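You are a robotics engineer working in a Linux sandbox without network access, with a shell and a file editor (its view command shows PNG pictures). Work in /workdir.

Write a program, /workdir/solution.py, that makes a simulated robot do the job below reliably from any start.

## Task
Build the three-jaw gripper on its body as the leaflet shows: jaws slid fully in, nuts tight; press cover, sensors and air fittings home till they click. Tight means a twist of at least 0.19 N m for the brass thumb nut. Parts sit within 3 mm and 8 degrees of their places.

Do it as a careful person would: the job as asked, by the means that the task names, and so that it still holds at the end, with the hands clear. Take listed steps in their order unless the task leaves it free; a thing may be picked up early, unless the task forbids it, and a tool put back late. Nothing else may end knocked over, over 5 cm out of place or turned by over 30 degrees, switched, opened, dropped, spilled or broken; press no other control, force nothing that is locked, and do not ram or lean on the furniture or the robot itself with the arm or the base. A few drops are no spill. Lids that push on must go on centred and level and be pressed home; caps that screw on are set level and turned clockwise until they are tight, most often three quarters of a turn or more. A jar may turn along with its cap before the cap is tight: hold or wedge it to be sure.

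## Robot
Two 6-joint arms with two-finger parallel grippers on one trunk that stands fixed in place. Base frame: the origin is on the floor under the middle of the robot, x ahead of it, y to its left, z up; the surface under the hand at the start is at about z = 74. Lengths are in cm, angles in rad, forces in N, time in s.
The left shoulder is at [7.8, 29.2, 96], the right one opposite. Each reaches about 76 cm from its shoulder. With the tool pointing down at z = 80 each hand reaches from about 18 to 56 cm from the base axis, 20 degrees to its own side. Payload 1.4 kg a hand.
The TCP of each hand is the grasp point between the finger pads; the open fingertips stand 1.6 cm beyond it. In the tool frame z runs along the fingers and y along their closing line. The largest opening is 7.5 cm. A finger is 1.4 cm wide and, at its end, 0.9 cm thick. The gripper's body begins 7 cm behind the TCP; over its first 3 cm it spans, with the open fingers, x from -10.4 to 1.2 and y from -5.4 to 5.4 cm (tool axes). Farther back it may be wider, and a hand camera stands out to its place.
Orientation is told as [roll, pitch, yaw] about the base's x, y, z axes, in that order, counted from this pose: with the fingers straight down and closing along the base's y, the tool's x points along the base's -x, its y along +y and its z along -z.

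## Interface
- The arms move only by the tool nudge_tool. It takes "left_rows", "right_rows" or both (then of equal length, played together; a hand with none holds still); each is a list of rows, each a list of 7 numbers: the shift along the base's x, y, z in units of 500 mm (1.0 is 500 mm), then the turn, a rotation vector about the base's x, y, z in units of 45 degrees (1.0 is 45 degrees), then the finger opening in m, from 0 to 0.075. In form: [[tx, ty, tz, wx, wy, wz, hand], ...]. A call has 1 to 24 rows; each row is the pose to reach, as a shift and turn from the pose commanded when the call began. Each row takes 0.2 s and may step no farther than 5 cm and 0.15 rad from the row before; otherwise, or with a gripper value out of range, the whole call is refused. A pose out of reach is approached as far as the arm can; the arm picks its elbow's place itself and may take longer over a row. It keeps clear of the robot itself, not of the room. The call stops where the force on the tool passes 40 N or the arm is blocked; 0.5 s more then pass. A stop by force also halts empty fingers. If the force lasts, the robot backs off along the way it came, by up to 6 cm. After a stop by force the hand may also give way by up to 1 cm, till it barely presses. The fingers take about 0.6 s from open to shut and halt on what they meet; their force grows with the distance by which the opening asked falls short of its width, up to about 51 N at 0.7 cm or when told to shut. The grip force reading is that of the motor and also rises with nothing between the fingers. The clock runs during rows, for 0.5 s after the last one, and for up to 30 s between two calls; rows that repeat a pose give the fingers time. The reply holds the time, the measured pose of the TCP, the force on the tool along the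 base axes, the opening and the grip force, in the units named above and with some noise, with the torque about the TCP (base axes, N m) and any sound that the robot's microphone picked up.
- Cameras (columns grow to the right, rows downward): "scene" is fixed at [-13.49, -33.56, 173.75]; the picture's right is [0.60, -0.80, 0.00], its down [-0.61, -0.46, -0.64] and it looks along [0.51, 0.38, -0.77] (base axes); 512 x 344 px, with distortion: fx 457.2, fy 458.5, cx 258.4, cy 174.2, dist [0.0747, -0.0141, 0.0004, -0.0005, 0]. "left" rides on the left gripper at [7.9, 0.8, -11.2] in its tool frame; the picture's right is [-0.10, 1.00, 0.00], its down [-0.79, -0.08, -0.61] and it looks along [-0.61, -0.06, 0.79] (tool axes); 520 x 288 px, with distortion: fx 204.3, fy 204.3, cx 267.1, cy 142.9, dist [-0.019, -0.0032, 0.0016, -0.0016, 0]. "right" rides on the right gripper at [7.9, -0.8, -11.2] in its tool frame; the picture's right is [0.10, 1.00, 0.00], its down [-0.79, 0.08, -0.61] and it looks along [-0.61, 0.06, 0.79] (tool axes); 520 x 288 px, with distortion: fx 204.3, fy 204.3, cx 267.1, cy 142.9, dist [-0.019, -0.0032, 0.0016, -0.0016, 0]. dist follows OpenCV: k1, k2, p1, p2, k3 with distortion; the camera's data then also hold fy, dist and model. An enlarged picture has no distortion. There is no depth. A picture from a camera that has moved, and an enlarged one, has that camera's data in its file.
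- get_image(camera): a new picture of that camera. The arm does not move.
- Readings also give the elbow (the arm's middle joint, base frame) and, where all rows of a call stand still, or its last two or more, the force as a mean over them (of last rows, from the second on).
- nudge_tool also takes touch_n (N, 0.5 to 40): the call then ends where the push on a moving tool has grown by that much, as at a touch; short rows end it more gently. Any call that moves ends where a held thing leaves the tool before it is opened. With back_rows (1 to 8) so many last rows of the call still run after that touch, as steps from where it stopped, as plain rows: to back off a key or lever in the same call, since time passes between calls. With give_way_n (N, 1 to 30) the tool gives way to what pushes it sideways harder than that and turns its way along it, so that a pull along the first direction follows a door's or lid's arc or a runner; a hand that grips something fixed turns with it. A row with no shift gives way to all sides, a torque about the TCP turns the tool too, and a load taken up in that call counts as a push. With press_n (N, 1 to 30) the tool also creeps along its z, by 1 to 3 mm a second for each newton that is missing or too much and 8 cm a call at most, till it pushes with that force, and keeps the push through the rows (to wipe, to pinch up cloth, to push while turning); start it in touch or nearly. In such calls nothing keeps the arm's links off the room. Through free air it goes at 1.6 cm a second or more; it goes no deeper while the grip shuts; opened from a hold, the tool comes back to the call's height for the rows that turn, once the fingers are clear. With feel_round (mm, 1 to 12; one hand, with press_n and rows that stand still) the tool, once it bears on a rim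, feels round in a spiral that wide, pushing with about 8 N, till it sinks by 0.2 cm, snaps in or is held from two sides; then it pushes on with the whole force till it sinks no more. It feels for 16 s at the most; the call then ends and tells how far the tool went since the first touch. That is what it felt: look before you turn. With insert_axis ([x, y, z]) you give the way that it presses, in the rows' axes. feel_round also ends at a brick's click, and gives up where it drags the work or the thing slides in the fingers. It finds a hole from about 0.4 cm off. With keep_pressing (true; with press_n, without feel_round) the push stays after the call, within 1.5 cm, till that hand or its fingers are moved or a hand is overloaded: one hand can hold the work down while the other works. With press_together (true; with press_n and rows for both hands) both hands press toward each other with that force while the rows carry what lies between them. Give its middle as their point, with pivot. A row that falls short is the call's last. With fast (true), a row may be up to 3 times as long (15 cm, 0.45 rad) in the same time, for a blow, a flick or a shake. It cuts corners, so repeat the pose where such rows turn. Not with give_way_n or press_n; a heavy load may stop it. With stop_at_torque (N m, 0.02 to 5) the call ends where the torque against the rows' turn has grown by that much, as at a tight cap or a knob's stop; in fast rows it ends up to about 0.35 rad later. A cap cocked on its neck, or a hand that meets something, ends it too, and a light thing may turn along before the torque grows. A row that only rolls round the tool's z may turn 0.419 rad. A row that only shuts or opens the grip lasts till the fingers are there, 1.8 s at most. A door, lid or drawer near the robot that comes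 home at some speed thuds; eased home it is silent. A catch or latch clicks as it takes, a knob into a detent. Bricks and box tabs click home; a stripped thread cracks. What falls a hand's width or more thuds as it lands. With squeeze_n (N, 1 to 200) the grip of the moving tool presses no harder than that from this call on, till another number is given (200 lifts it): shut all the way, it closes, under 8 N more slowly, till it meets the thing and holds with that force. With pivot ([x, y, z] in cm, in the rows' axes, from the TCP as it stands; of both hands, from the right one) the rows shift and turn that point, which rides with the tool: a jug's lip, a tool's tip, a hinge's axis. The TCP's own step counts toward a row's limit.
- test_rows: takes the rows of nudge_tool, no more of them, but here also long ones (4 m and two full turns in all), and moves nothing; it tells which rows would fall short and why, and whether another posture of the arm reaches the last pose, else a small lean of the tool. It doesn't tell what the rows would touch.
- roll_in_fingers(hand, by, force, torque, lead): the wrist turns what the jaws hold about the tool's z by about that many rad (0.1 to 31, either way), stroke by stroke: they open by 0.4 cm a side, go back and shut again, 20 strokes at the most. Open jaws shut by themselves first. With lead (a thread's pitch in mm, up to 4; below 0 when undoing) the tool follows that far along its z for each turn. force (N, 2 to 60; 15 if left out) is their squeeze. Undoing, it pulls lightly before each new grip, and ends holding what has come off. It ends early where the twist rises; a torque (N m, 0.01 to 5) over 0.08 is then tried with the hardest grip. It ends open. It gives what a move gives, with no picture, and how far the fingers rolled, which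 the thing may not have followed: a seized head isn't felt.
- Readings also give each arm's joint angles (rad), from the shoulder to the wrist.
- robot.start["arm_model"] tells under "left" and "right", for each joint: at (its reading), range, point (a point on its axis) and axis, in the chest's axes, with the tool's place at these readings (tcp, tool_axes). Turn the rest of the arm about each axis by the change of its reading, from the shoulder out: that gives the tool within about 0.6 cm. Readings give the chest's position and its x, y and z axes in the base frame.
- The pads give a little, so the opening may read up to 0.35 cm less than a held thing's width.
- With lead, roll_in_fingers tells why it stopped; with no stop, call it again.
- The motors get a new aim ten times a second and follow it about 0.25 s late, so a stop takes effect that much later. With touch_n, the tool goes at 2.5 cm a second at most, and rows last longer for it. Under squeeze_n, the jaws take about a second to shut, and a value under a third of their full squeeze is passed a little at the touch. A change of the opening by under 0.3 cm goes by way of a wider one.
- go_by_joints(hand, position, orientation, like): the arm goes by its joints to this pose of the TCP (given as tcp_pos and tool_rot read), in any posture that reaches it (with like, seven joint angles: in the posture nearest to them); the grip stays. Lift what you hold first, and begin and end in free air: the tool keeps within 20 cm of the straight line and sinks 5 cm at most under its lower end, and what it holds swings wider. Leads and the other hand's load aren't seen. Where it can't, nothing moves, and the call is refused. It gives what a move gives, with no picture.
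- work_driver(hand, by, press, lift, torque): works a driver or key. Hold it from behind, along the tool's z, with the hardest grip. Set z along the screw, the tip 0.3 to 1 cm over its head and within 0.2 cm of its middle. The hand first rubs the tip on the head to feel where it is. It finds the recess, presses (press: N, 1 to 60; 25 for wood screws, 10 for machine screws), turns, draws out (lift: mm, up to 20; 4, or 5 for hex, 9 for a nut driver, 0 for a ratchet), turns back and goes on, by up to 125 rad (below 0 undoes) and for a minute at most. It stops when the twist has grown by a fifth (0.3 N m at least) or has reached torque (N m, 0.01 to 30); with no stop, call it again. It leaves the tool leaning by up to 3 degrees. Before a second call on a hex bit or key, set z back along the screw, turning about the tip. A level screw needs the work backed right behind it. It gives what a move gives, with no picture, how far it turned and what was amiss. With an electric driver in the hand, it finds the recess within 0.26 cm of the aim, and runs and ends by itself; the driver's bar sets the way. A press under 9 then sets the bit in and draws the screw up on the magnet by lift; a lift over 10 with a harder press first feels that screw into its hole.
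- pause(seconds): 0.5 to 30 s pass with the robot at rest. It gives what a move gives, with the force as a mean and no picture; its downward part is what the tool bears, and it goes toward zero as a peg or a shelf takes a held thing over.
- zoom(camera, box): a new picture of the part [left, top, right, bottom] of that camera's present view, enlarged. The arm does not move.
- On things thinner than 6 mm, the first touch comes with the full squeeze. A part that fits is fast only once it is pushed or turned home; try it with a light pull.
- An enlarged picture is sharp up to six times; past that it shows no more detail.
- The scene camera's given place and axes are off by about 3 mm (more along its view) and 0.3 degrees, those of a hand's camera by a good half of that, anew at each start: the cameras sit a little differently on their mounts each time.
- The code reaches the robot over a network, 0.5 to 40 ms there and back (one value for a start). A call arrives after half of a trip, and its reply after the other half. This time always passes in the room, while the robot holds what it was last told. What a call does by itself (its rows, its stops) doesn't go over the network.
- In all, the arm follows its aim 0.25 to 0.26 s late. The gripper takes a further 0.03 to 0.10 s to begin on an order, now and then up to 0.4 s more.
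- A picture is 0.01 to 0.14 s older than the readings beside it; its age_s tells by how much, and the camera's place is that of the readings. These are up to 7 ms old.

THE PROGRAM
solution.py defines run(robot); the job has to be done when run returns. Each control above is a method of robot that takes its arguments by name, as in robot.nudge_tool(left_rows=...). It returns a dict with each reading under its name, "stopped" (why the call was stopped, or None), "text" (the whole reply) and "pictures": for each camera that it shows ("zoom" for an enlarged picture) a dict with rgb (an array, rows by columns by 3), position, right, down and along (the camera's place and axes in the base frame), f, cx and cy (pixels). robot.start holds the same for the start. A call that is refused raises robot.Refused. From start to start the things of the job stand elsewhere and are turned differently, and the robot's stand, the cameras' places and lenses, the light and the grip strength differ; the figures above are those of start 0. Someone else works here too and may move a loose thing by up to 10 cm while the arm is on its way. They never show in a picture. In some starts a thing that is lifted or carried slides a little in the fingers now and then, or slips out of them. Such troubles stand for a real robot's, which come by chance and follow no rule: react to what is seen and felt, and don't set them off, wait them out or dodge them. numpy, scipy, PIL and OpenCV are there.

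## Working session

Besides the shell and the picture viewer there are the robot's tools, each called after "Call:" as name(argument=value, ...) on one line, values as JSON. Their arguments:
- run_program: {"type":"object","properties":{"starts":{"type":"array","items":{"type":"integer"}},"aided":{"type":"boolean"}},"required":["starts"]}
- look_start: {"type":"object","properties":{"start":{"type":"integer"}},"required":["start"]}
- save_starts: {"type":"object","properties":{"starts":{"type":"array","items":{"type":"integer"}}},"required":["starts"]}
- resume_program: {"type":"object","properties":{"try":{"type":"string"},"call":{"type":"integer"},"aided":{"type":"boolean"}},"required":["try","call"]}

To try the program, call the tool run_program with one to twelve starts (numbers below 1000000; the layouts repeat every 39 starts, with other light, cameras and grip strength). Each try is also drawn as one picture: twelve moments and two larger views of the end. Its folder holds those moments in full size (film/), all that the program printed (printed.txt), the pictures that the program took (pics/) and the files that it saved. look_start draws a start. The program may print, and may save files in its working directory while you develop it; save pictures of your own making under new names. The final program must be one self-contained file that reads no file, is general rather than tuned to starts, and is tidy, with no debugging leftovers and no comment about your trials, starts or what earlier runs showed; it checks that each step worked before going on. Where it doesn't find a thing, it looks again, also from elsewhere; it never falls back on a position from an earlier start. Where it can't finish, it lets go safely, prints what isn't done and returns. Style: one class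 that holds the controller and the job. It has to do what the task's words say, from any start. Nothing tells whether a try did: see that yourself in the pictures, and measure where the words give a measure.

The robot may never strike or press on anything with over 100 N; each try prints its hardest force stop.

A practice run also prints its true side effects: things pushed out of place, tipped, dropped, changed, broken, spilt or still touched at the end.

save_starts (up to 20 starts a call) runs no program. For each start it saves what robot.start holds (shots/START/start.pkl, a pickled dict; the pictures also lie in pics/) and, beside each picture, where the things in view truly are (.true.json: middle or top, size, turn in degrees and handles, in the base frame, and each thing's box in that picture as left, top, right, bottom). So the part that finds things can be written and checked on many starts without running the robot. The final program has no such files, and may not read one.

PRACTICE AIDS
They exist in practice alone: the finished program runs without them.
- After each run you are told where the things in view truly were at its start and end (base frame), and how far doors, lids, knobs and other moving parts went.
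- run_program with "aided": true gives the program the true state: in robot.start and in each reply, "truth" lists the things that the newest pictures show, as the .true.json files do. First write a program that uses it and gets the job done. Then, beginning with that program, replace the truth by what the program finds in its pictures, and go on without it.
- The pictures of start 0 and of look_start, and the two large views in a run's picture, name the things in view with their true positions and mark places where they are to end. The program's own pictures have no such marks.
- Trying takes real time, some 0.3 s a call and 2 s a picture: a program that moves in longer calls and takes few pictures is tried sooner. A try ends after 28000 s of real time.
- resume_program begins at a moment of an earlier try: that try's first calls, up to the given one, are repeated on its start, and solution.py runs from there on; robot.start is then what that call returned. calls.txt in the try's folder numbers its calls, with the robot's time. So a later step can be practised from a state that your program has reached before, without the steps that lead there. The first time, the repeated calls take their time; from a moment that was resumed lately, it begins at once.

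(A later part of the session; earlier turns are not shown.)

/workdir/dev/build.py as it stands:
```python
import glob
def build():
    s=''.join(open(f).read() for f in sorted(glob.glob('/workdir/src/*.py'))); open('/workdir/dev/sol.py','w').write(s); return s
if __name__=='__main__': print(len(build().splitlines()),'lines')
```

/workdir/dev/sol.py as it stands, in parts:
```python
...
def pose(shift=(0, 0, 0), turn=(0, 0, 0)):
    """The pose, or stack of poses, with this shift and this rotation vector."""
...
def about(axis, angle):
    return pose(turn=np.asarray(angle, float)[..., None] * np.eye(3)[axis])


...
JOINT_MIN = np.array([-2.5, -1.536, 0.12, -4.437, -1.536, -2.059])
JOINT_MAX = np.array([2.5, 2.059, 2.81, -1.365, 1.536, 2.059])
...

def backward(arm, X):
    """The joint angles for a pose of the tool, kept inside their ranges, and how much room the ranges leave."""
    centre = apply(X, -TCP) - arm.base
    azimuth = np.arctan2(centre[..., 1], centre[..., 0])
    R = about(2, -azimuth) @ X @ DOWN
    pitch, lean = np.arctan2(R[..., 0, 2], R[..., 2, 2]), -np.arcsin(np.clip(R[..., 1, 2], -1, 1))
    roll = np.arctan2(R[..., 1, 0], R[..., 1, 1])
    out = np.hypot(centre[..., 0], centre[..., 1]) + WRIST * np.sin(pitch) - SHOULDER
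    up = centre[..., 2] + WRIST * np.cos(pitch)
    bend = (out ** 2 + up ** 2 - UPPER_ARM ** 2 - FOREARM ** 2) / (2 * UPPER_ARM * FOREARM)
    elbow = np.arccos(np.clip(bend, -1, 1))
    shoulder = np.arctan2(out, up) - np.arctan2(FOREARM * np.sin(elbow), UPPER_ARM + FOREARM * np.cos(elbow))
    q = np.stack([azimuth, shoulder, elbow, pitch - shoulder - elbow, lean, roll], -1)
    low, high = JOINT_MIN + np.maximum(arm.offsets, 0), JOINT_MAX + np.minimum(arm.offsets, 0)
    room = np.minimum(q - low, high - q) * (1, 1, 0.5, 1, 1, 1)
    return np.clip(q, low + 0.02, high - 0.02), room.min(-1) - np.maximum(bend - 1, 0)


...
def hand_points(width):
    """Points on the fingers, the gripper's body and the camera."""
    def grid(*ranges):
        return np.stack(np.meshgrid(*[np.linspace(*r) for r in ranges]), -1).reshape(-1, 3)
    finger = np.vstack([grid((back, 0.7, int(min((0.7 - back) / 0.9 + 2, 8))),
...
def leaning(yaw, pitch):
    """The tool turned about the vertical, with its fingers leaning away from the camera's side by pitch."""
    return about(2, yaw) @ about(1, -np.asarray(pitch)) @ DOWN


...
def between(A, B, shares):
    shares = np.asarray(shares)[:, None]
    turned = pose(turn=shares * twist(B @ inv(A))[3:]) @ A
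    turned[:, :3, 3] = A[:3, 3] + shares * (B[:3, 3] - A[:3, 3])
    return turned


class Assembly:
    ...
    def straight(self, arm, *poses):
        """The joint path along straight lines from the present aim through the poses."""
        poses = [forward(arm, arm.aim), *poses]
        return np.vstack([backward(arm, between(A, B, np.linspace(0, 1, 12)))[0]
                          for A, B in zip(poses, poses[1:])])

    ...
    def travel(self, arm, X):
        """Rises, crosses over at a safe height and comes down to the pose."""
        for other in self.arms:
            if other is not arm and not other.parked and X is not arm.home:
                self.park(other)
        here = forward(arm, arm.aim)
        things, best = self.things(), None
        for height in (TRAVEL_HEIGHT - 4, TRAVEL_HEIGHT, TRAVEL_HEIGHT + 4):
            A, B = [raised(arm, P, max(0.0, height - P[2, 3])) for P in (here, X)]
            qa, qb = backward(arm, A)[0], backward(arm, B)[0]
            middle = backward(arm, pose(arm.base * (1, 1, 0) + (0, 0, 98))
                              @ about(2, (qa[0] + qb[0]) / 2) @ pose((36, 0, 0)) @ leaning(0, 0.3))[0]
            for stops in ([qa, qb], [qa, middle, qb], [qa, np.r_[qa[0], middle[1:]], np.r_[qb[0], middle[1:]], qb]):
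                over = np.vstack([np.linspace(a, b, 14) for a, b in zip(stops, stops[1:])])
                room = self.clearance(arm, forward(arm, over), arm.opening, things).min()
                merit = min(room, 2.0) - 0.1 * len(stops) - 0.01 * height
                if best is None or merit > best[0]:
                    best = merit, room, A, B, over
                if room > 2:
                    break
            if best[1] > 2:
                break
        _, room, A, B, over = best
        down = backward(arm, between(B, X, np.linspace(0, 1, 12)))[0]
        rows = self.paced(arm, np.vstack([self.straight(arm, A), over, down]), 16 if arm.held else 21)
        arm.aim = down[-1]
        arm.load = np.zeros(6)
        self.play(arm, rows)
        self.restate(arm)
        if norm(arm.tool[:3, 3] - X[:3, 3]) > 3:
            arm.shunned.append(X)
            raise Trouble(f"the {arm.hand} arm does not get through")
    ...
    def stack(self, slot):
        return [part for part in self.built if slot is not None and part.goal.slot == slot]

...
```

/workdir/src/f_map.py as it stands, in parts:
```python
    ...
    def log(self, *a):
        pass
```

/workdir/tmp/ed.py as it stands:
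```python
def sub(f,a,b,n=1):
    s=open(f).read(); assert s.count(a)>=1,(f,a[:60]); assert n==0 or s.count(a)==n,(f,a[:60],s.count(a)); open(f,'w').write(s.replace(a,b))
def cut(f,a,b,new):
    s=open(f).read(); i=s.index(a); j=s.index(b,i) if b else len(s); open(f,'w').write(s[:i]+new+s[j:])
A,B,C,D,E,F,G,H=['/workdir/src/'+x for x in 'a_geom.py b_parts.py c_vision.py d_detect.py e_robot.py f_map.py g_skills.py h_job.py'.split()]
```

```bash
cd /workdir; cat src/h_job.py src/b_parts.py; cat dev/main.py dev/quick.py
```

```text
    # ---- the steps

    def steps(self):
        """The leaflet's steps in their order, each as a list of goals.

        Entry is the height over its seat at which a part meets its hole or stud; it is let go at release."""
        def goals(kind, skill, seats, entry, release=0.0):
            way = [lift(h) for h in (release, (release + entry) / 2, entry + 0.5, entry + 3)]
            if kind is JAW:
                way = pose([(0, 0, 0), (MOUTH / 2, 0, 0), (MOUTH, 0, 0), (MOUTH, 0, 3)])
            if kind is NUT:
                way[1] = way[0] @ about(2, -0.8)
            return [Rec(kind=kind, skill=skill, seat=seat, entry=entry, release=release, way=self.body @ seat @ way,
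                        slot=k if kind.count == 3 else None, price=0.0, clicked=False, done=False)
                    for k, seat in enumerate(seats)]

        jaws = about(2, SLOTS) @ pose((STUD_RADIUS, 0, LEDGE))
        return [goals(RING, self.lower_in, [lift(BORE_FLOOR)], BODY_TOP - BORE_FLOOR, 3.0),
                goals(PISTON, self.lower_in, [lift(BORE_FLOOR + 1.2)], BODY_TOP - BORE_FLOOR - 1.2, 0.15),
                goals(JAW, self.slide_in, jaws, 0.0),
                goals(COVER, self.press_in, [lift(BODY_TOP)], 1.16),
                goals(BLOCK, self.lower_in, jaws @ lift(1.4), STUD_TOP - 1.75),
                goals(SLEEVE, self.lower_in, jaws @ lift(2.83), STUD_TOP - 2.83, 0.4),
                goals(NUT, self.start_nut, jaws @ lift(5.03), STUD_TOP - 5.03, 0.6),
                goals(FITTING, self.press_in, pose([(PORT_X, y, PORT_TOP - 1.3) for y in FITTING_PORTS]), 1.3),
                goals(SENSOR, self.press_in, pose([(PORT_X, y, PORT_TOP - 1.3) for y in SENSOR_PORTS]), 1.3)]

    def still_held(self, arm):
        if arm.held and arm.width < min(arm.held.width - 0.45, 0.5 * arm.held.width):
            arm.held = None
        return arm.held is not None

    def put_in(self, arm, goal, again=False):
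        """Does the goal's skill with the held part. If that fails, the part is taken out again."""
        try:
            if again:
                self.back_out(arm, goal)
            goal.skill(arm, goal)
        except self.faults:
            arm.shunned.append(arm.tool)
            if self.still_held(arm):
                self.back_out(arm, goal)
            raise
        finally:
            if arm.held is None:
                self.built.append(Rec(kind=goal.kind, T=self.body @ goal.seat, goal=goal, tight=False))

    def deliver(self, parts, goals):
        """Takes one of the parts and puts it in, or sets it down where it can be gripped better. Returns the arm."""
        kind = goals[0].kind
        plan = self.plan(parts, goals) if parts else None
        self.log("plan", kind.name, plan and (plan.cost, plan.arm.hand, plan.part.T[:3, 3], plan.goal.way[0][:3, 3]))
        if plan is None:
            self.loose = [part for part in self.loose if part not in parts]
            raise Trouble(f"no {kind.name} is found that can be gripped")
        plan = self.take(plan)
        self.measure_held(plan.arm)
        if plan.goal.seat is None:
            self.set_down(plan.arm, self.bring(plan.arm, [plan.goal]))
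        else:
            self.put_in(plan.arm, self.bring(plan.arm, goals))
        return plan.arm

    def fetch(self, goals, attempt):
        kind = goals[0].kind
        if not any(part.kind is kind for part in self.loose):
            self.survey([kind], 3.0 * (-1) ** attempt * (attempt % 3))
        return self.deliver([part for part in self.loose if part.kind is kind], goals)

    def shut_in(self, part, steps):
        """Whether a loose part will be hard to grip once all that goes before it is built."""
        if norm(part.T[:2, 3] - self.body[:2, 3]) > 15:
            return False
        built, grips = self.built, self.grips(part.kind)
        now = (self.options(part.kind, grips, rise(part.T), 1.2, part)[0] + grips.dislike).min()
        self.built = [Rec(kind=goal.kind, T=self.body @ goal.seat)
                      for goals in steps[:KINDS.index(part.kind)] for goal in goals]
        later = (self.options(part.kind, grips, rise(part.T), 1.2, part)[0] + grips.dislike).min()
        self.built = built
        self.log("shut in", part.kind.name, now, later) if later > 1.5 else None
        return later > now + 1.5

    def make_room(self, steps):
        """Moves loose parts away from the body before they are shut in."""
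        for _ in range(4):
            part = next((part for part in self.loose if self.shut_in(part, steps)), None)
            try:
                if part is None:
                    return
                self.deliver([part], self.spots(part.kind, part.kind.rests[:2], part))
            except self.faults as trouble:
                self.recover(trouble)

    def recover(self, trouble):
        """Frees both hands: what they hold goes to a free spot of the table."""
        print(f"Trouble: {trouble}.")
        self.log("TROUBLE", trouble)
        for arm, attempt in product(self.arms, range(4)):
            try:
                if self.still_held(arm):
                    kind, as_held = arm.held.kind, arm.held.T[2, :3]
                    rests = (kind.rests[:1], kind.rests, resting(kind, as_held))[min(attempt, 2)]
                    self.set_down(arm, self.bring(arm, self.spots(kind, rests, None, [(0, 0), (1, 0)])))
                    arm.free = True
                elif not arm.parked and not arm.free:
                    self.relax(arm)
                    self.let_go(arm, 0.9 * (arm.opening == 0), np.clip(TRAVEL_HEIGHT - arm.tool[2, 3], 0.5, 5.0))
                    arm.free = True
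                    self.scan(arm)
            except self.faults as more:
                self.log("TROUBLE in recovery", more)

    def do_step(self, goals):
        """Works at a step till all its goals are seen to be met, or it has gone wrong too often."""
        arm, troubles = None, 0
        for _ in range(8 + 8 * len(goals)):
            begun = [part for part in self.built if part.goal in goals and not part.goal.done]
            try:
                if begun:
                    arm = self.finish(begun[0], arm)
                    begun[0].goal.done = arm is None
                else:
                    arm = self.fetch([goal for goal in goals if not goal.done], troubles)
            except self.faults as trouble:
                arm, troubles = None, troubles + 1
                self.recover(trouble)
            if all(goal.done for goal in goals):
                self.log("STEP DONE", goals[0].kind.name)
                return
        raise Trouble(f"the step with the {goals[0].kind.name} is not done, nor those after it")

    def work(self):
        try:
            self.prepare()
            self.survey(KINDS)
            self.mark_field()
            steps = self.steps()
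            for goals in steps:
                self.make_room(steps)
                self.do_step(goals)
            nuts = next(goals for goals in steps if goals[0].kind is NUT)
            for goal in nuts:
                goal.done = False
            self.do_step(nuts)
            print("The gripper is built.")
        except self.faults as trouble:
            self.recover(trouble)
            print(f"Not finished: {trouble}.")
        for arm, _ in product(self.arms, range(2)):
            try:
                if not arm.parked:
                    self.park(arm)
            except self.faults as trouble:
                self.recover(trouble)


def run(robot):
    Assembly(robot).work()
# ------------------------------------------------------------------------------------------------ the parts
# The body's frame: the origin on the table under the bore, x away from the ports.

PLATE, BORE_FLOOR, LEDGE, BODY_TOP, PORT_TOP = 0.8, 2.2, 4.274, 5.64, 3.24
PORT_X, FITTING_PORTS, SENSOR_PORTS = -7.99, (-1.3, 1.3), (-3.9, 3.9)
SLOTS = np.arange(3) * 2 * np.pi / 3
STUD_RADIUS, STUD_TOP = 3.84, 5.9

BODY = mesh([box(-9.76, 6.55, -7.12, 7.12, 0, PLATE), box(-9.357, -5.847, -5.263, 5.263, PLATE, PORT_TOP),
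             lathe([(5.78, PLATE), (5.78, LEDGE), (2.09, LEDGE), (2.09, BORE_FLOOR)], sides=48)]
            + [sector(2.14, 4.99, gap, z0, z1, start) for start in SLOTS
               for gap, z0, z1 in ((1.133, LEDGE, 4.917), (0.747, 4.917, BODY_TOP))]
            + [lathe([(1.1, PORT_TOP), (1.1, PORT_TOP + 0.01), (0.506, PORT_TOP + 0.01), (0.506, PORT_TOP)],
                     "print", (PORT_X, y), tube=True) for y in FITTING_PORTS + SENSOR_PORTS])
RACK = mesh([box(4.6, 8.4, -34, -12.5, 0, 2.2)])
LEAFLET = mesh([loft([[(0, y, 0), (13.5, y, 27.3), (19.4, y, 0)] for y in (-21, 21)], "print",
                     [(9.7 + z / 4, 0, z / 2 + 0.7, 9.7 - z / 4, 21, z / 2 + 0.7, 0) for z in range(0, 28, 2)])])
STAND = mesh([box(-10, 16.6, -44, 44, 72, 85.7), box(-10, 15, -8, 8, 85, 130)]
             + [lathe([(5, 85), (5, 102)], at=base[:2]) for base in ARM_BASE.values()])


def kind(name, count, colour, solids, axial=True):
    return Rec(name=name, count=count, colour=colour, shape=mesh(solids), axial=axial)


RING = kind("ring", 1, "red", [
    lathe([(0.89, 0), (1.84, 0), (1.95, 0.11), (1.95, 1.09), (1.84, 1.2), (0.89, 1.2)], "red", sides=32, tube=True)])
PISTON = kind("piston", 1, "grey", [
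    lathe([(1.8, 0), (2.0, 0.3), (2.0, 0.7), (1.32, 0.7), (1.32, 2.1), (0.59, 2.1), (0.59, 3.4)], sides=32)])
JAW = kind("jaw", 3, "grey", [
    box(-2.52, 1.24, -1.05, 1.05, 0, 0.6, nose=(0.27, 0.12)), box(-2.52, 1.24, -0.68, 0.68, 0.6, 1.26, nose=(0.2, 0.12)),
    box(-1.33, 1.23, -0.68, 0.68, 1.26, 1.75), lathe([(0.29, 1.75), (0.29, 5.8), (0.2, STUD_TOP)], sides=16)], False)
COVER = kind("cover", 1, "grey", [
    lathe([(2.3, 0), (2.3, 1.04), (2.22, 1.12), (1.89, 1.12), (1.89, 1.32), (1.81, 1.4)], sides=40)])
BLOCK = kind("block", 3, "blue", [
    box(-1.21, 2.19, -1.1, 1.1, 0.18, 1.36, "blue"), box(1.34, 2.19, -1.1, 1.1, 1.36, 2.31, "blue"),
    box(-1.21, 2.19, -1.1, -0.75, 0, 0.18, "blue"), box(-1.21, 2.19, 0.75, 1.1, 0, 0.18, "blue"),
    lathe([(0.34, 1.36), (0.34, 1.365), (0.33, 1.365), (0.33, 1.36)], "blue", sides=16, tube=True)], False)
SLEEVE = kind("sleeve", 3, "green", [
    lathe([(0.33, 0), (0.93, 0), (1, 0.07), (1, 2.13), (0.93, 2.2), (0.41, 2.2), (0.33, 2.12)], "green", tube=True)])
NUT = kind("nut", 3, "brass", [
    lathe([(0.31, 0), (0.6, 0), (0.6, 0.41), (1.18, 0.41), (1.18, 1.4), (0.31, 1.4)], "brass", tube=True)])
FITTING = kind("fitting", 2, "blue", [
    lathe([(0.42, 0), (0.5, 0.08), (0.5, 1.3), (0.8, 1.3), (0.8, 2.12)]),
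    lathe([(0.75, 2.12), (0.75, 3.9), (0.65, 4.0), (0.28, 4.0), (0.28, 3.5)], "blue")])
SENSOR = kind("sensor", 2, "orange", [
    lathe([(0.32, 0), (0.4, 0.08), (0.4, 1.28), (0.65, 1.28), (0.65, 2.1)]),
    lathe([(0.69, 2.1), (0.69, 4.53), (0.61, 4.61)], "orange"), lathe([(0.4, 4.61), (0.4, 5.32), (0.32, 5.4)])])
KINDS = (RING, PISTON, JAW, COVER, BLOCK, SLEEVE, NUT, FITTING, SENSOR)


def resting(kind, *downs):
    """The part's poses on a level surface, with each of these directions of its own pointing down."""
    turns = [about(0, np.pi) if down[2] == 1 else pose(turn=swing(unit(np.array(down, float)), -UP)) for down in downs]
    return [lift(-apply(T, kind.shape.points)[:, 2].min()) @ T for T in turns]


def releases(kind, rest, height, share):
    """Poses from which a part falls into a rest: this high, and tilted this share of the way to toppling."""
    bulk = kind.shape.hull[:, 3:6].prod(1)
    weight, points = apply(rest, bulk @ kind.shape.hull[:, :3] / bulk.sum()), apply(rest, kind.shape.points)
    feet = (points - weight)[points[:, 2] < 0.12]
    tilts = share * np.arctan2(np.minimum(feet.max(0), -feet.min(0))[1::-1], weight[2])
    turns = [about(axis, sign * tilts[axis]) for axis, sign in ((1, -1), (1, 1), (0, -1), (0, 1)) if tilts[axis] > 0.12]
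    turns = turns[:4 if not kind.axial else 1 if abs(rest[2, 2]) > 0.99 else 2] if share else [np.eye(4)]
    poses = [pose(weight) @ turn @ pose(-weight) @ rest for turn in turns]
    return [lift(height - apply(T, kind.shape.points)[:, 2].min()) @ T for T in poses]


RING.rests = resting(RING, -UP, (1, 0, 0))
PISTON.rests = resting(PISTON, -UP, (0.9, 0, 0.44))
JAW.rests = resting(JAW, -UP, (0, 1, 0.14), (0, -1, 0.14), (1, 0, 0), (-0.9, 0, 0.44))
COVER.rests = resting(COVER, -UP, (1, 0, 0))
BLOCK.rests = resting(BLOCK, -UP, (1, 0, 0), (-1, 0, 0), (0, 1, 0), (0, -1, 0), (-0.35, 0, 0.94))
SLEEVE.rests = resting(SLEEVE, -UP, (1, 0, 0))
NUT.rests = resting(NUT, -UP, (1, 0, 0), UP, (0.58, 0, -0.81))
FITTING.rests = resting(FITTING, -UP, (1, 0, 0.025))
SENSOR.rests = resting(SENSOR, -UP, (1, 0, 0))

# Where a part may be pinched: the pads' point on it, its width there, the turns about its axis (None: any) and the
# fingers' pitches in degrees. The steep ones serve to turn round and stand up a part that has fallen over.
USUAL = (-45, -38, -32, -25, -15, -5, 5, 12, 18, 24, 30, 36, 42, 48, 53, 58, 63)
STEEP = (-144, -132, -120, -108, -95, -82, -70, -62, -54, 72, 84, 96, 108, 120, 132, 144)
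FROM_BELOW = (-170, -155, 160, 175)
RING.holds = [((0, 0, 1.15), 3.9, None, USUAL[:7]), ((0.05, 0, 1.27), 3.9, None, (12, 18)),
              ((0.2, 0, 1.38), 3.9, None, (24, 30, 36, 42)), ((0, 0, 1.15), 3.9, None, (55, 63))]
PISTON.holds = [((0, 0, 2.95), 1.18, None, USUAL + STEEP[6:11]), ((0, 0, 1.75), 2.64, None, STEEP + USUAL[:2])]
JAW.holds = [((0, 0, 2.95), 0.6, None, USUAL), ((0, 0, 4.0), 0.6, None, STEEP + USUAL[:2] + USUAL[-2:])]
COVER.holds = [((0, 0, 0.95), 4.6, None, USUAL), ((-0.4, 0, 1.0), 4.6, None, (45, 48))]
BLOCK.holds = [((0.2, 0, 1.05), 2.2, (0, np.pi), USUAL), ((0.5, 0, 0.7), 2.2, (0, np.pi), STEEP + FROM_BELOW),
               ((0.49, 0, 1.05), 3.4, (np.pi / 2, -np.pi / 2), USUAL + STEEP)]
SLEEVE.holds = [((0, 0, 1.6), 2.0, None, USUAL), ((0, 0, 1.1), 2.0, None, STEEP)]
NUT.holds = [((0, 0, 1.05), 2.4, None, USUAL), ((0, 0, 0.75), 2.4, None, STEEP + FROM_BELOW)]
FITTING.holds = [((0, 0, 3.2), 1.5, None, USUAL + STEEP)]
SENSOR.holds = [((0, 0, 3.9), 1.38, None, USUAL + STEEP), ((0, 0, 2.7), 1.38, None, STEEP[1::2] + (48, -45))]
import sys; sys.path.insert(0,'/workdir/dev')
from harness import *
def run(robot):
    s=Dbg(robot)
    try: s.work()
    except Exception: traceback.print_exc(file=sys.stdout)
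    s.close()
import sys; sys.path.insert(0,'/workdir/dev')
from harness import *
class Abort(BaseException): pass
class Quick(Dbg):
    count=0
    def tighten(s,nut):
        if nut.goal.slot==0: return super().tighten(nut)
        nut.tight=True; return [a for a in s.arms if not a.parked][0]
    def recover(s,t):
        s.count+=1
        if s.count>12: raise Abort()
        super().recover(t)
def run(robot):
    s=Quick(robot)
    try: s.work()
    except Abort: s.log('ABORT')
    except Exception: s.log('TROUBLE CRASH',traceback.format_exc())
    s.close()
```

```bash
cd /workdir; cat src/c_vision.py src/d_detect.py; cat dev/harness.py
```

```text
# --------------------------------------------------------------------------------------------------- vision
# A view has a camera pose T, a matrix K and an image. Things are pairs of a shape and its pose in the room.

TINTS = (("red", (1.0, 0.15)), ("orange", (0.58, -0.6)), ("orange", (0.52, -0.2)), ("brass", (0.14, -0.58)),
         ("green", (-0.95, -0.35)), ("blue", (-0.55, 0.85)))
FIELD = np.array([(1, 0, 2.0), (-1, 0, 2.0), (0, 1, 2.0), (0, -1, 2.0)])


def make_view(picture):
    K = np.array([[picture["f"], 0, picture["cx"]], [0, picture.get("fy", picture["f"]), picture["cy"]], [0, 0, 1.0]])
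    rgb = np.ascontiguousarray(picture["rgb"])
    if "dist" in picture:
        maps = cv2.initUndistortRectifyMap(K, np.array(picture["dist"], float), None, K, rgb.shape[1::-1], cv2.CV_32F)
        rgb = cv2.remap(rgb, *maps, cv2.INTER_CUBIC, borderMode=cv2.BORDER_REPLICATE)
    axes = Rotation.from_matrix(np.array([picture["right"], picture["down"], picture["along"]]).T)
    return Rec(T=pose(picture["position"], axes.as_rotvec()), K=K, image=rgb.astype(np.float32),
               size=np.array(rgb.shape[1::-1]), covers=[])


def pixels(view, points):
    local = apply(inv(view.T), points)
    return local[..., :2] / np.maximum(local[..., 2:], 0.5) * view.K[(0, 1), (0, 1)] + view.K[:2, 2]


def inside(view, uv, margin=0):
    return ((uv >= margin) & (uv <= view.size - 1 - margin)).all(-1)


def ground(view, uv, height):
    """Where the ray through a pixel meets this height."""
    ray = (uv - view.K[:2, 2]) / view.K[(0, 1), (0, 1)] @ view.T[:3, :2].T + view.T[:3, 2]
    return view.T[:3, 3] + ray * (height - view.T[2, 3]) / np.minimum(ray[..., 2:], -1e-3)


def facing(view, shape, T):
    eye = apply(inv(T), view.T[:3, 3])
    return (shape.normals * (eye - shape.points[shape.faces[:, 0]])).sum(1) > 0


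def hidden(view, points, things):
    """Which of the points lie behind one of the things."""
    camera, out = inv(view.T), np.zeros(len(points), bool)
    if not len(points):
        return out
    local = apply(camera, points)
    rays, slopes = unit(local), local[:, :2] / np.maximum(local[:, 2:], 0.5)
    local, low, high = (local - 0.04 * rays).astype(np.float32), slopes.min(0), slopes.max(0)
    for shape, T in things:
        middle = apply(camera @ T, shape.middle)
        near = np.flatnonzero(middle @ middle - (rays @ middle) ** 2 < shape.radius ** 2)
        if len(near):
            corners = apply(camera @ T, shape.points)[shape.faces[facing(view, shape, T)]]
            xy, z = corners[..., :2], corners[..., 2:]
            beside = ((xy < low * z).all(1) | (xy > high * z).all(1)).any(1) | (z > local[:, 2].max()).all((1, 2))
            corners = corners[~beside]
            weights = inv(corners[np.abs(np.linalg.det(corners)) > 1e-7]).astype(np.float32)
            a, b, c = [local[near] @ weights[:, :, k].T for k in range(3)]
            out[near] |= ((a > 0) & (b > 0) & (c > 0) & (a + b + c > 1)).any(1)
    return out


def outline(view, shape, T, others=(), step=4.0, creases=True):
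    """Points along the shape's edges that the view shows, with the edges' normals in the picture."""
    front = facing(view, shape, T)[shape.sides]
    edges = shape.edges[(front[:, 0] != front[:, 1]) | (shape.crease & front.all(1) & creases)]
    edges = edges[(apply(inv(view.T) @ T, shape.points)[edges, 2] > 1).all(1)]
    along = np.diff(pixels(view, apply(T, shape.points))[edges], axis=1)[:, 0]
    lengths = np.minimum(norm(along, axis=1), 1500)
    marks = np.arange(step / 2, lengths.sum(), step)
    k = np.searchsorted(np.cumsum(lengths), marks)
    rest = ((np.cumsum(lengths)[k] - marks) / lengths[k])[:, None]
    points = shape.points[edges[k, 0]] * rest + shape.points[edges[k, 1]] * (1 - rest)
    shown = inside(view, pixels(view, apply(T, points)), 3)
    shown[shown] = ~hidden(view, apply(T, points[shown]), [(shape, T), *view.covers, *others])
    return points[shown], unit(along[k[shown]])[:, ::-1] * (-1, 1)


def nearest_edges(view, uv, normals, reach):
    """How far along each normal the picture has an edge, and how clear that is."""
    steps = np.arange(-reach - 1, reach + 1.01, 0.5)
    profile = 0
    for aside in (-1.5, 0, 1.5):
        at = ((uv + aside * normals[:, ::-1] * (1, -1))[:, None] + steps[:, None] * normals[:, None]).astype(np.float32)
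        profile = profile + cv2.remap(view.image, at[..., 0], at[..., 1], cv2.INTER_CUBIC,
                                      borderMode=cv2.BORDER_REPLICATE) / 3
    slope = norm(profile[:, 2:] - profile[:, :-2], axis=2)
    slope *= np.sqrt(120 / (10 + np.clip(profile.mean((1, 2)), 20, 110)))[:, None]
    steps, before, peak, after = steps[2:-2], slope[:, :-2], slope[:, 1:-1], slope[:, 2:]
    score = ((peak >= before) & (peak > after)) * peak / (peak + 25) * np.exp(-0.5 * (steps / (0.6 * reach)) ** 2)
    best = np.arange(len(uv)), score.argmax(1)
    before, peak, after, found = before[best], peak[best], after[best], score[best] > 0
    offset = steps[best[1]] + 0.25 * (before - after) / np.minimum(before - 2 * peak + after, -1e-6)
    return offset * found, peak ** 2 / (peak ** 2 + 10 ** 2) * found


def track(view, shape, T, sigma, others=(), reaches=(8, 5, 3, 2), step=4.0, prior=None, creases=True):
    """Fits the shape's edges to the picture. Sigma tells how far it may shift and turn from the prior pose.

    Returns the pose and the share of its edges that the picture bears out."""
    prior, stiffness = T if prior is None else prior, np.diag(np.array(sigma, float) ** -2)
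    focal, support = view.K[(0, 1), (0, 1)], 0.0
    for reach in reaches:
        points, normals = outline(view, shape, T, others, step, creases)
        if len(points) < 10:
            return T, 0.0
        uv = pixels(view, apply(T, points))
        offset, clear = nearest_edges(view, uv, normals, reach)
        aim, scale = uv + offset[:, None] * normals, max(0.3 * reach, 0.5)
        for _ in range(4):
            to_camera = inv(view.T) @ T
            uv = pixels(view, apply(T, points))
            miss = ((aim - uv) * normals).sum(1)
            slope = np.c_[normals * focal, -(normals * (uv - view.K[:2, 2])).sum(1)] / apply(to_camera, points)[:, 2:]
            slope = slope @ to_camera[:3, :3]
            J = np.c_[slope, np.cross(points, slope)]
            weighted = J.T * clear / (1 + (miss / scale) ** 2) ** 2 / (4 * scale ** 2)
            change = np.linalg.solve(weighted @ J + stiffness, weighted @ miss - stiffness @ twist(inv(prior) @ T))
            T = T @ pose(change[:3], change[3:])
        support = float((clear * (np.abs(miss) < 1)).mean())
    return T, support


def polish(view, shape, T, sigma, others=(), prior=None):
    """Fits again from poses nearer, farther and turned, as far as sigma allows, and keeps the best fit."""
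    ray = T[:3, :3].T @ unit(apply(T, shape.middle) - view.T[:3, 3])
    best = track(view, shape, T, sigma, others, (4, 3, 2), 3, prior)
    for size in (1.0, 0.5):
        turn = size * np.minimum(sigma[3:], 0.12) * (np.array(sigma[3:]) > 0.045)
        changes = [pose(size * min(np.abs(ray) @ sigma[:3], 0.35) * ray), pose(turn=turn)][:1 + turn.any()]
        for change in (C for change in changes for C in (change, inv(change))):
            middle = pose(shape.middle)
            fit = track(view, shape, best[0] @ middle @ change @ inv(middle), sigma, others, (5, 3, 2, 2), 3, prior)
            best = max(best, fit, key=lambda f: f[1])
    return best


def edge_maps(view, shrink):
    """The edge strength of the shrunk picture for eight directions of the normal."""
    image = cv2.resize(view.image, None, fx=1 / shrink, fy=1 / shrink, interpolation=cv2.INTER_AREA)
    image = cv2.GaussianBlur(image, (0, 0), 0.7)
    gx, gy = [cv2.Sobel(image, cv2.CV_32F, *order, scale=0.25) for order in ((1, 0), (0, 1))]
    xx, xy, yy = (gx * gx).sum(2), (gx * gy).sum(2), (gy * gy).sum(2)
    strength, angle = (xx + yy) / (xx + yy + 15 ** 2), np.arctan2(2 * xy, xx - yy) / 2
    return np.array([strength * np.cos(angle - k * np.pi / 8) ** 8 for k in range(8)], np.float32)


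def direction_bins(normals):
    return np.round(np.arctan2(normals[:, 1], normals[:, 0]) / (np.pi / 8)).astype(int) % 8


def shifted(view, T, point, shift):
    """The pose moved square to the view, so that a point of it moves by this many pixels."""
    local = apply(inv(view.T) @ T, point)
    return pose(view.T[:3, :2] @ (shift * local[2] / view.K[(0, 1), (0, 1)])) @ T


def slide(view, shape, guesses, reach, others=(), shrink=2, keep=3):
    """The guessed poses that match the picture best once they are slid over it, best first."""
    margin = int(reach / shrink)
    maps = np.pad(edge_maps(view, shrink), ((0, 0), (margin, margin + 1), (margin, margin + 1)), constant_values=0.08)
    found = []
    for T in guesses:
        points, normals = outline(view, shape, T, others, 2.5 * shrink)
        if len(points) >= 10:
            x, y = np.round((pixels(view, apply(T, points)) + 0.5) / shrink - 0.5).astype(int).T
            match = sum(maps[k, j:j + 2 * margin + 1, i:i + 2 * margin + 1]
                        for k, i, j in zip(direction_bins(normals), x, y)) / (len(points) + 10)
            _, best, _, at = cv2.minMaxLoc(match)
            found.append((best, shifted(view, T, points.mean(0), (np.array(at) - margin) * shrink)))
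    return [T for _, T in sorted(found, key=lambda f: -f[0])[:keep]]


def sweep(view, shape, xs, ys, yaws, others=(), keep=4):
    """The upright poses on the table at which the shape's edges match the picture best."""
    maps, found = edge_maps(view, 2), []
    for x in np.array_split(xs, 2):
        for y in np.array_split(ys, 3):
            places = np.stack(np.meshgrid(x, y, [TABLE]), -1).reshape(-1, 3)
            for yaw in yaws:
                points, normals = outline(view, shape, pose(places.mean(0), yaw * UP), others, 4)
                if len(points) >= 30:
                    some = slice(None, None, len(points) // 150 + 1)
                    uv = pixels(view, places[:, None] + apply(about(2, yaw), points[some]))
                    i, j = np.moveaxis(np.clip(uv // 2, 0, view.size // 2 - 1).astype(int), -1, 0)
                    match = np.where(inside(view, uv), maps[direction_bins(normals[some]), j, i], 0.1).mean(1)
                    found.append((match.max(), pose(places[match.argmax()], yaw * UP)))
    return [T for _, T in sorted(found, key=lambda f: -f[0])[:keep]]


def clipped(polygon):
    """The part of a polygon, in a camera's frame, that lies in front of the camera."""
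    for side in FIELD:
        corners = [(a, b, a @ side, b @ side) for a, b in zip(polygon, np.roll(polygon, -1, 0))]
        polygon = np.reshape([p for a, b, u, v in corners
                              for p in [a] * int(u > 0) + [a + (b - a) * u / (u - v + 1e-12)] * int(u * v < 0)], (-1, 3))
    return polygon


def paint(view, things, colours=None, corner=(0, 0), size=None, shrink=1.0):
    """A mask of the things' faces, or of those in these colours, for the picture or a shrunk part of it."""
    def project(local):
        uv = local[..., :2] / np.maximum(local[..., 2:], 1e-3) * view.K[(0, 1), (0, 1)] + view.K[:2, 2]
        return np.round(((uv - corner + 0.5) / shrink - 0.5) * 8).astype(np.int32)

    mask = np.zeros((view.size if size is None else size)[::-1], np.uint8)
    for shape, T in things:
        to_camera = inv(view.T) @ T
        triangles = apply(to_camera, shape.points)[shape.faces]
        within = triangles @ FIELD.T > 0
        shown = np.flatnonzero(facing(view, shape, T) & within.any(1).all(1))
        whole, corners = within.all((1, 2)), project(triangles)
        values = np.isin(shape.colours, shape.colours if colours is None else colours).astype(int).tolist()
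        far = norm(apply(to_camera, shape.centres[shown]), axis=1) - 6 * (shape.colours[shown] == "print")
        for k in shown[np.argsort(-far)]:
            polygon = corners[k] if whole[k] else project(clipped(triangles[k]))
            if len(polygon):
                cv2.fillConvexPoly(mask, polygon, values[k], shift=3)
    return mask


def grown(mask, by):
    return cv2.dilate(mask, cv2.getStructuringElement(cv2.MORPH_ELLIPSE, (2 * int(by) + 1,) * 2))


def tones(view):
    """Red and blue against green, and the brightness, all as logarithms."""
    red, green, blue = np.moveaxis(np.log(np.maximum(cv2.GaussianBlur(view.image, (0, 0), 0.7), 0) + 8), -1, 0)
    return np.stack([red - green, blue - green, green], -1)


def colour_maps(view, table):
    """For each colour, how much each pixel looks like it beside the table's tone."""
    tone = tones(view) - table
    maps = {}
    for name, tint in TINTS:
        share = tone[..., :2] @ tint / np.dot(tint, tint)
        aside = np.abs(tone[..., :2] @ (tint[1], -tint[0])) / np.dot(tint, tint) / (0.04 + 0.2 * np.abs(share))
        maps[name] = np.maximum(np.clip(share / 0.25 - 1.1, 0, 1) * np.clip(2 - aside, 0, 1), maps.get(name, 0))
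    cool = tone[..., 1] - 0.3 * tone[..., 0] + 0.15 * np.clip(-tone[..., 2] - 0.7, 0, 0.7)
    maps["grey"] = (np.clip(cool / 0.08 - 1, 0, 1) * np.clip(4 - cool / 0.14, 0, 1)
                    * np.clip(3 - np.abs(tone[..., 0] + 0.08) / 0.07, 0, 1))
    return {name: m.astype(np.float32) for name, m in maps.items()}


def table_tone(view, things):
    """The commonest tone where the view shows the table in front of the robot, or None."""
    i, j = np.mgrid[2:view.size[0]:5, 2:view.size[1]:5].reshape(2, -1)
    x, y, _ = ground(view, np.c_[i, j], TABLE).T
    free = (x > 20) & (x < 70) & (np.abs(y) < 50) & (grown(paint(view, [*view.covers, *things]), 4)[j, i] == 0)
    samples = tones(view)[j[free], i[free]]
    samples = samples[samples[:, 1] - samples[:, 0] < -0.08]
    return np.median(samples, 0) if len(samples) > 500 else None


def colour_match(view, likeness, known, kind, T, reach):
    """Slides the part over the picture to where its colour fills it and ends at its rim."""
    middle = apply(T, kind.shape.middle)
    per_cm = view.K[0, 0] / apply(inv(view.T), middle)[2]
    shrink = max(1.0, per_cm / 8)
    rim, margin = max(2, int(0.35 * per_cm / shrink)), int(reach * per_cm / shrink)
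    uv = pixels(view, apply(T, kind.shape.points))
    corner, size = uv.min(0) - (rim + 1) * shrink, (np.ptp(uv, axis=0) / shrink).astype(int) + 2 * rim + 3
    body = paint(view, [(kind.shape, T)], [kind.colour], corner, size, shrink)
    around = grown(body, rim) - body
    warp = np.c_[np.eye(2) * shrink, corner + (0.5 - margin) * shrink - 0.5]
    seen, alike = [cv2.warpAffine(m, warp, tuple(size + 2 * margin), flags=cv2.INTER_LINEAR | cv2.WARP_INVERSE_MAP)
                   for m in (known, likeness * known)]
    shown, filled, spilt = [cv2.matchTemplate(m, t.astype(np.float32), cv2.TM_CCORR)
                            for m, t in ((seen, body), (alike, body), (alike, around))]
    match = (filled - 0.3 * (shown - filled)) / (shown + spilt + 0.3 * (body.sum() - shown) + 1)
    _, best, _, at = cv2.minMaxLoc(match)
    return best, shifted(view, T, kind.shape.middle, (np.array(at) - margin) * shrink)


def colour_guesses(view, likeness, known, kind, uv, reach, floor):
    """For each way that the part can rest, the turns at which its colour best matches the picture round a pixel."""
    coloured = kind.shape.points[kind.shape.faces[kind.shape.colours == kind.colour]].reshape(-1, 3)
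    centre = np.median(coloured, 0) if kind is JAW else (coloured.min(0) + coloured.max(0)) / 2
    for number, rest in enumerate(kind.rests):
        matches = []
        for yaw in [0.0] if kind.axial and abs(rest[2, 2]) > 0.99 else np.arange(0, 2 * np.pi, np.pi / 9):
            T = about(2, yaw) @ rest
            middle = apply(T, centre)
            T = pose(ground(view, uv, floor(ground(view, uv, TABLE + PLATE + middle[2])) + middle[2]) - middle) @ T
            matches.append((*colour_match(view, likeness, known, kind, T, reach), kind, number))
        yield from sorted(matches, key=lambda m: -m[0])[:3 if number else 6]


def identify(view, likeness, known, colour, uv, reach, floor, things):
    """The part of this colour that best explains the picture round a pixel, as a record, or None."""
    guesses = [guess for kind in KINDS if kind.colour == colour
               for guess in colour_guesses(view, likeness, known, kind, uv, reach, floor)]
    fits, top = [], max(guess[0] for guess in guesses)
    for match, T, kind, number in guesses:
        if match < max(0.25, top - 0.2):
            continue
        rest, eye, middle = kind.rests[number], view.T[:3, 3], apply(T, kind.shape.middle)
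        height = apply(rest, kind.shape.middle)[2]
        height += floor(ground(view, pixels(view, middle), TABLE + PLATE + height))
        T = pose((middle - eye) * (height - middle[2]) / (middle[2] - eye[2])) @ T
        tilt = 0.06 if number else 0.012
        sigma = np.abs(np.r_[rest[:3, :3].T @ (1, 1, 0.3), rest[:3, :3].T @ (tilt, tilt, 0.3)])
        far = max(3, int(0.35 * view.K[0, 0] / norm(middle - eye)))
        T, support = track(view, kind.shape, T, sigma, things, (far, (far + 2) // 2, 2, 2), max(1.5, far / 3))
        score = support * colour_match(view, likeness, known, kind, T, 0)[0] - 0.05 * (number > 0)
        fits.append(Rec(kind=kind, T=T, rest=number, score=score, sigma=sigma))
    fits = sorted(fits, key=lambda fit: -fit.score)[:3]
    for fit in (fit for fit in fits if fit.score > max(0.12, fits[0].score - 0.12) or fit is fits[0]):
        fit.T, support = polish(view, fit.kind.shape, fit.T, fit.sigma, things)
        fit.score = support * colour_match(view, likeness, known, fit.kind, fit.T, 0)[0] - 0.05 * (fit.rest > 0)
    return max(fits, key=lambda fit: fit.score, default=None)


def follow(view, part, slack, things):
    """The pose of a part that is known to within this slack, and the share of its edges that the view bears out."""
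    shape = part.kind.shape
    last, tilt = (righted(part.T, shape.middle, UP), 0.004) if part.T[2, 2] > 0.995 else (part.T, 0.04)
    sigma = np.r_[[slack] * 3, np.abs(last[:3, :3].T @ (tilt, tilt, 0.05))]
    fits = [track(view, shape, T, sigma, things, (10, 6, 4, 3, 2), prior=last)
            for T in [last] + slide(view, shape, [last], 50, things)]
    return polish(view, shape, max(fits, key=lambda fit: fit[1])[0], sigma, things, last)


def open_ground(view, colour, things):
    """Where in the picture this colour would tell of a loose part."""
    masking = [(shape, T) for shape, T in things if colour == "grey" or {colour, "print"} & set(shape.colours)]
    blocked = paint(view, masking, None if colour == "grey" else [colour, "print"]) | paint(view, view.covers)
    return 1 - grown(blocked, 1 + view.K[0, 0] / 250).astype(np.float32)


def blobs(view, likeness, least):
    """Patches of a colour that are about a part's size, as their pixel, their place and their span."""
    mask = cv2.morphologyEx((likeness > 0.5).astype(np.uint8), cv2.MORPH_OPEN, np.ones((2, 2)))
    _, _, boxes, centres = cv2.connectedComponentsWithStats(mask)
    for size, uv in zip(boxes[1:], centres[1:]):
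        place = ground(view, uv, TABLE + 1.2)
        per_cm = view.K[0, 0] / apply(inv(view.T), place)[2]
        area, span = size[4] / per_cm ** 2, size[2:4].max() / per_cm
        if per_cm > 3 and least < area < 50 and span < 14 and 16 < place[0] < 85 and abs(place[1]) < 66:
            yield uv, place, span


import sys; sys.path.insert(0,'/workdir/dev')
from dbg import *
import sol,traceback
class Counting:
    def __init__(s,r): s._r=r; s.n=0; s.start=r.start; s.Refused=r.Refused
    def __getattr__(s,k):
        f=getattr(s._r,k)
        def g(**kw):
            s.n+=1; r=f(**kw); s.last=(k,kw); return r
        return g
class Dbg(Assembly):
    def __init__(s,robot):
        os.makedirs('v',exist_ok=True); s.k=0; s.f=open('log.txt','w',buffering=1); s.moves=[]; s.t0=time.time(); c=Counting(robot); c.start={**c.start,'pictures':c.start['pictures'] if len(c.start.get('pictures',{}))==3 else start(0)['pictures']}; super().__init__(c)
    def log(s,*a): print(f"[{s.robot.n} {s.reply.get('t',0):.0f}s]",*[np.round(x,3) if isinstance(x,(np.ndarray,float)) else x for x in a],file=s.f)
    def show(s,view,tag,things,*a):
        things=[t for t in things if t[1] is not None]; s.k+=1; name=f'v/{s.k:03d}_{tag}'
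        cv2.imwrite(name+'.jpg',draw(view,things,1.0 if 0 else 2)[...,::-1],[1,88]); s.log(name,*a)
        d=dict(view.__dict__); d['image']=cv2.imencode('.png',view.image.astype(np.uint8))[1]; d['covers']=[(-2*m.points[0,1],T) for m,T in view.covers[:1]]
        pickle.dump((d,[T for _,T in things],dict(body=s.body,leaflet=s.leaflet,built=[(p.kind.name,p.T) for p in s.built])),open(name+'.pkl','wb'))
    def play(s,arm,joints,**kw):
        q0=arm.q
        try: super().play(arm,joints,**kw)
        finally:
            s.moves.append((arm.hand,q0,np.array(joints),arm.q,arm.force,arm.torque,s.robot.n))
            if s.reply.get('heard'): s.log('HEARD',s.reply['heard'])
    def recover(s,t):
        if not isinstance(t,Trouble): s.log('TROUBLE BUG',''.join(traceback.format_exception(t))[-900:])
        super().recover(t)
    def checkpoint(s,tag):
        K={k.name:k for k in KINDS}; d={k:v for k,v in s.__dict__.items() if k not in('robot','f','moves','t0','reply')}
        pickle.dump(d,open(f'cp_{tag}.pkl','wb')); s.log('CHECKPOINT',tag)
    def restore(s,f):
        K={k.name:k for k in KINDS}; d=pickle.load(open(glob.glob('/workdir/runs/'+f)[0],'rb')); rep=s.reply; s.__dict__.update(d)
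        s.loose=[Rec(**p.__dict__) for p in s.loose]; s.built=[Rec(**p.__dict__) for p in s.built]
        for p in s.loose+s.built+[a.held for a in s.arms if a.held]: p.kind=K[p.kind.name]
        for p in s.built:
            if hasattr(p,'goal'): p.goal=Rec(**p.goal.__dict__); p.goal.kind=p.kind
        if hasattr(s,'g'): s.g=Rec(**s.g.__dict__); s.g.kind=K[s.g.kind.name]
        for a in s.arms: a.__dict__.setdefault('load',np.zeros(6)); a.__dict__.setdefault('shunned',[])
        s.note(rep)
    def close(s):
        pickle.dump((s.moves,[(a.sights,a.mount,a.offsets) for a in s.arms],s.body),open('moves.pkl','wb')); print('real',round(time.time()-s.t0),'cpu',round(time.process_time()))
def loadview(f):
    d,Ts,w=pickle.load(open(f,'rb')); d['image']=cv2.imdecode(d['image'],1).astype(np.float32); d['covers']=[(fingers(round(x,2)),T) for x,T in d['covers']]; return Rec(**d),Ts,Rec(**w)
```

```bash
cd /workdir/tmp; cat > p45.py <<'EOF'
from ed import *
sub(A,'''def backward(arm, X):
    """The joint angles for a pose of the tool, kept inside their ranges, and how much room the ranges leave."""''','''def ranges(arm):
    return JOINT_MIN + np.maximum(arm.offsets, 0), JOINT_MAX + np.minimum(arm.offsets, 0)


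def backward(arm, X):
    """The joint angles for a pose of the tool, and how much room their ranges leave."""''')
sub(A,'''    low, high = JOINT_MIN + np.maximum(arm.offsets, 0), JOINT_MAX + np.minimum(arm.offsets, 0)
    room = np.minimum(q - low, high - q) * (1, 1, 0.5, 1, 1, 1)
    return np.clip(q, low + 0.02, high - 0.02), room.min(-1) - np.maximum(bend - 1, 0)
''','''    low, high = ranges(arm)
    room = np.minimum(q - low, high - q) * (1, 1, 0.5, 1, 1, 1)
    return q, room.min(-1) - np.maximum(bend - 1, 0)


def attainable(arm, X):
    """The joint angles for a pose of the tool, kept inside their ranges."""
    low, high = ranges(arm)
    return np.clip(backward(arm, X)[0], low + 0.01, high - 0.01)
''')
sub(A,'''    def grid(*ranges):
        return np.stack(np.meshgrid(*[np.linspace(*r) for r in ranges]), -1).reshape(-1, 3)''','''    def grid(*spans):
        return np.stack(np.meshgrid(*[np.linspace(*span) for span in spans]), -1).reshape(-1, 3)''')
sub(E,'''        return np.vstack([backward(arm, between(A, B, np.linspace(0, 1, 12)))[0]
                          for A, B in zip(poses, poses[1:])])''','''        return np.vstack([attainable(arm, between(A, B, np.linspace(0, 1, 12))) for A, B in zip(poses, poses[1:])])''')
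sub(E,'''            qa, qb = backward(arm, A)[0], backward(arm, B)[0]
            middle = backward(arm, pose(arm.base * (1, 1, 0) + (0, 0, 98))
                              @ about(2, (qa[0] + qb[0]) / 2) @ pose((36, 0, 0)) @ leaning(0, 0.3))[0]''','''            qa, qb = attainable(arm, A), attainable(arm, B)
            middle = attainable(arm, pose(arm.base * (1, 1, 0) + (0, 0, 98))
                                @ about(2, (qa[0] + qb[0]) / 2) @ pose((36, 0, 0)) @ leaning(0, 0.3))''')
sub(E,'''        down = backward(arm, between(B, X, np.linspace(0, 1, 12)))[0]''','''        down = attainable(arm, between(B, X, np.linspace(0, 1, 12)))''')
EOF
python3 p45.py; cd ..; python3 dev/build.py; grep -n "backward(" dev/sol.py | cut -c1-170; grep -n "self.show(\|self.log(" dev/sol.py | wc -l; grep -n "rest=\|\.rest\b" dev/sol.py | cut -c1-160
```

```text
1989 lines
117:def backward(arm, X):
138:    return np.clip(backward(arm, X)[0], low + 0.01, high - 0.01)
742:    return poses[np.argmax(backward(arm, poses)[0][:, 2] > 0.5)]
779:            arm.q = true_angles(arm, backward(arm.nominal, arm.read)[0])
870:        aim = true_angles(arm, backward(arm.nominal, arm.command)[0])
972:        joints, room = backward(arm, poses)
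1191:        reach = np.array([backward(arm, poses)[1].min(0) for arm in self.arms]) + slack / 5
1428:        if backward(arm, np.array(poses))[1].min() < 0.01:
1700:                free = np.cumprod(backward(arm, poses)[1] > 0.03).astype(bool)
1749:            free = (backward(arm, poses)[1].min(0) > 0.13) & (self.clearance(None, poses[1], 3.7, things) > 0.5)
33
672:        fits.append(Rec(kind=kind, T=T, rest=number, score=score, sigma=sigma))
676:        fit.score = support * colour_match(view, likeness, known, fit.kind, fit.T, 0)[0] - 0.05 * (fit.rest > 0)
1110:            found += [Rec(kind=expected.kind, T=T, rest=-1, score=support)] * (support > 0.62)
1112:        self.show(view, "inspect", [(p.kind.shape, p.T) for p in found], [(p.kind.name, p.rest, round(p.score, 2)) for p in found])
```

```bash
cd /workdir; cat > dev/release.py <<'EOF'
import ast,sys,re
sys.path.insert(0,'/workdir/dev')
from build import build
s=build(); tree=ast.parse(s); drop=set()
def dbg(e):
    if isinstance(e,ast.IfExp): return dbg(e.body)
    return isinstance(e,ast.Call) and isinstance(e.func,ast.Attribute) and e.func.attr in('show','log') and getattr(e.func.value,'id','')=='self'
for n in ast.walk(tree):
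    if isinstance(n,ast.Expr) and dbg(n.value): drop|=set(range(n.lineno,n.end_lineno+1))
    if isinstance(n,ast.FunctionDef) and n.name in('show','log'): drop|=set(range(n.lineno-1,n.end_lineno+1))
out=''.join(l for k,l in enumerate(s.splitlines(True),1) if k not in drop)
out=out.replace('rest=-1, ','')
t=ast.parse(out)
open(sys.argv[1] if len(sys.argv)>1 else '/workdir/solution.py','w').write(out)
print(len(out.splitlines()),'lines; long:',[k for k,l in enumerate(out.splitlines(),1) if len(l)>120])
# names that are never read
for f in ast.walk(t):
    if isinstance(f,ast.FunctionDef):
        st={n.id for n in ast.walk(f) if isinstance(n,ast.Name) and isinstance(n.ctx,ast.Store)}|{a.arg for a in f.args.args}
        ld={n.id for n in ast.walk(f) if isinstance(n,ast.Name) and isinstance(n.ctx,ast.Load)}
        u=st-ld-{'_','self'}
        if u: print('unused in',f.name,u)
names=re.findall(r'\w+',out)
for n in ast.walk(t):
    if isinstance(n,ast.FunctionDef) and names.count(n.name)<2: print('unused def',n.name)
for n in t.body:
    if isinstance(n,ast.Assign):
        for m in ast.walk(n.targets[0]):
            if isinstance(m,ast.Name) and names.count(m.id)<2: print('unused const',m.id)
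EOF
grep -n "except self.faults as more" -A2 src/h_job.py; python3 dev/release.py tmp/rel.py
```

```text
110:            except self.faults as more:
111-                self.log("TROUBLE in recovery", more)
112-Traceback (most recent call last):
  File "/workdir/dev/release.py", line 13, in <module>
    t=ast.parse(out)
    return compile(source, filename, mode, flags,
                   _feature_version=feature_version, optimize=optimize)
  File "<unknown>", line 1906
    def do_step(self, goals):
IndentationError: expected an indented block after 'except' statement on line 1904
```

```bash
cd /workdir/tmp; cat > p46.py <<'EOF'
from ed import *
sub(H,'''                self.log("TROUBLE in recovery", more)''','''                print(f"Trouble: {more}.")
                self.log("TROUBLE in recovery", more)''')
EOF
python3 p46.py; cd ..; python3 dev/release.py tmp/rel.py
```

```text
1951 lines; long: [302, 561, 1188, 1198, 1239, 1344, 1390, 1582, 1619]
unused in survey {'k'}
unused in options {'arm_cost'}
unused in measure_held {'support'}
unused def run
unused def __init__
```

```bash
cd /workdir; for n in 302 561 1188 1198 1239 1344 1390 1582 1619; do sed -n "${n}p" tmp/rel.py; done; nproc; cat dev/sum.py; cat dev/lg.sh
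```

```text
    box(-2.52, 1.24, -1.05, 1.05, 0, 0.6, nose=(0.27, 0.12)), box(-2.52, 1.24, -0.68, 0.68, 0.6, 1.26, nose=(0.2, 0.12)),
                              for p in [a] * int(u > 0) + [a + (b - a) * u / (u - v + 1e-12)] * int(u * v < 0)], (-1, 3))
                room[these] = slack + np.min([self.clearance(None, P[these], width + spare, things, 1.5) for P in poses], 0)
                apart = norm(poses[0, ..., :3, 3] - X[:3, 3], axis=2) / 6 + norm(poses[0, ..., :3, :3] - X[:3, :3], axis=(2, 3))
        for rests, falls, enough in (([], [], 4), (upright, [(0, 0)], 12), (upright, [(1, 0), (1, 0.35), (0.8, 0.7)], 15),
        self.move(arm, pose((aim[:3, 3] - plan.take[:3, 3]) * (1, 1, 0)) @ forward(arm, arm.aim), lift(0.5) @ aim, speed=5)
            guesses = slide(view, shape, turned, 30 if any(drops) else 50 + 40 * margin, others, keep=int(2 + 2 * margin))
            self.carry(arm, seat @ lift(max(height - 1.5, goal.release - 0.1)), speed=2, force=force, shake=0.5 * (k > 3))
        self.carry(arm, seat @ pose(self.off(arm, seat) - (0.1, 0, 0)), speed=1.5, force=seat[:3, :3] @ force, shake=shake)
2
import sys,glob,re
# sum.py runprefix : one compact block per run
for d in sorted(glob.glob(f'/workdir/runs/{sys.argv[1]}*')):
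    L=open(d+'/log.txt').read().splitlines(); print('==',d.split('/')[-1],L[-1][:14])
    print('  ',' '.join(re.sub(r'\[\d+ (\d+)s\] STEP DONE (\w+)',r'\2:\1',l) for l in L if 'STEP DONE' in l))
    T=[l[:150] for l in L if 'TROUBLE' in l or ('HEARD' in l and 'snap' not in l)]
    for l in T[:int(sys.argv[2]) if len(sys.argv)>2 else 10]: print('  ',l)
    if len(T)>10: print('   ..',len(T))
#!/bin/bash
# lg.sh run [from-line]
cut -c1-${W:-170} /workdir/runs/$1/log.txt | sed 's/np.float64//g; s/^\[\([0-9]*\) [0-9]*s\]/\1/; s/v\///' | grep -v -e _scan -e 'inspect \[\]' | tail -n +${2:-1}
```

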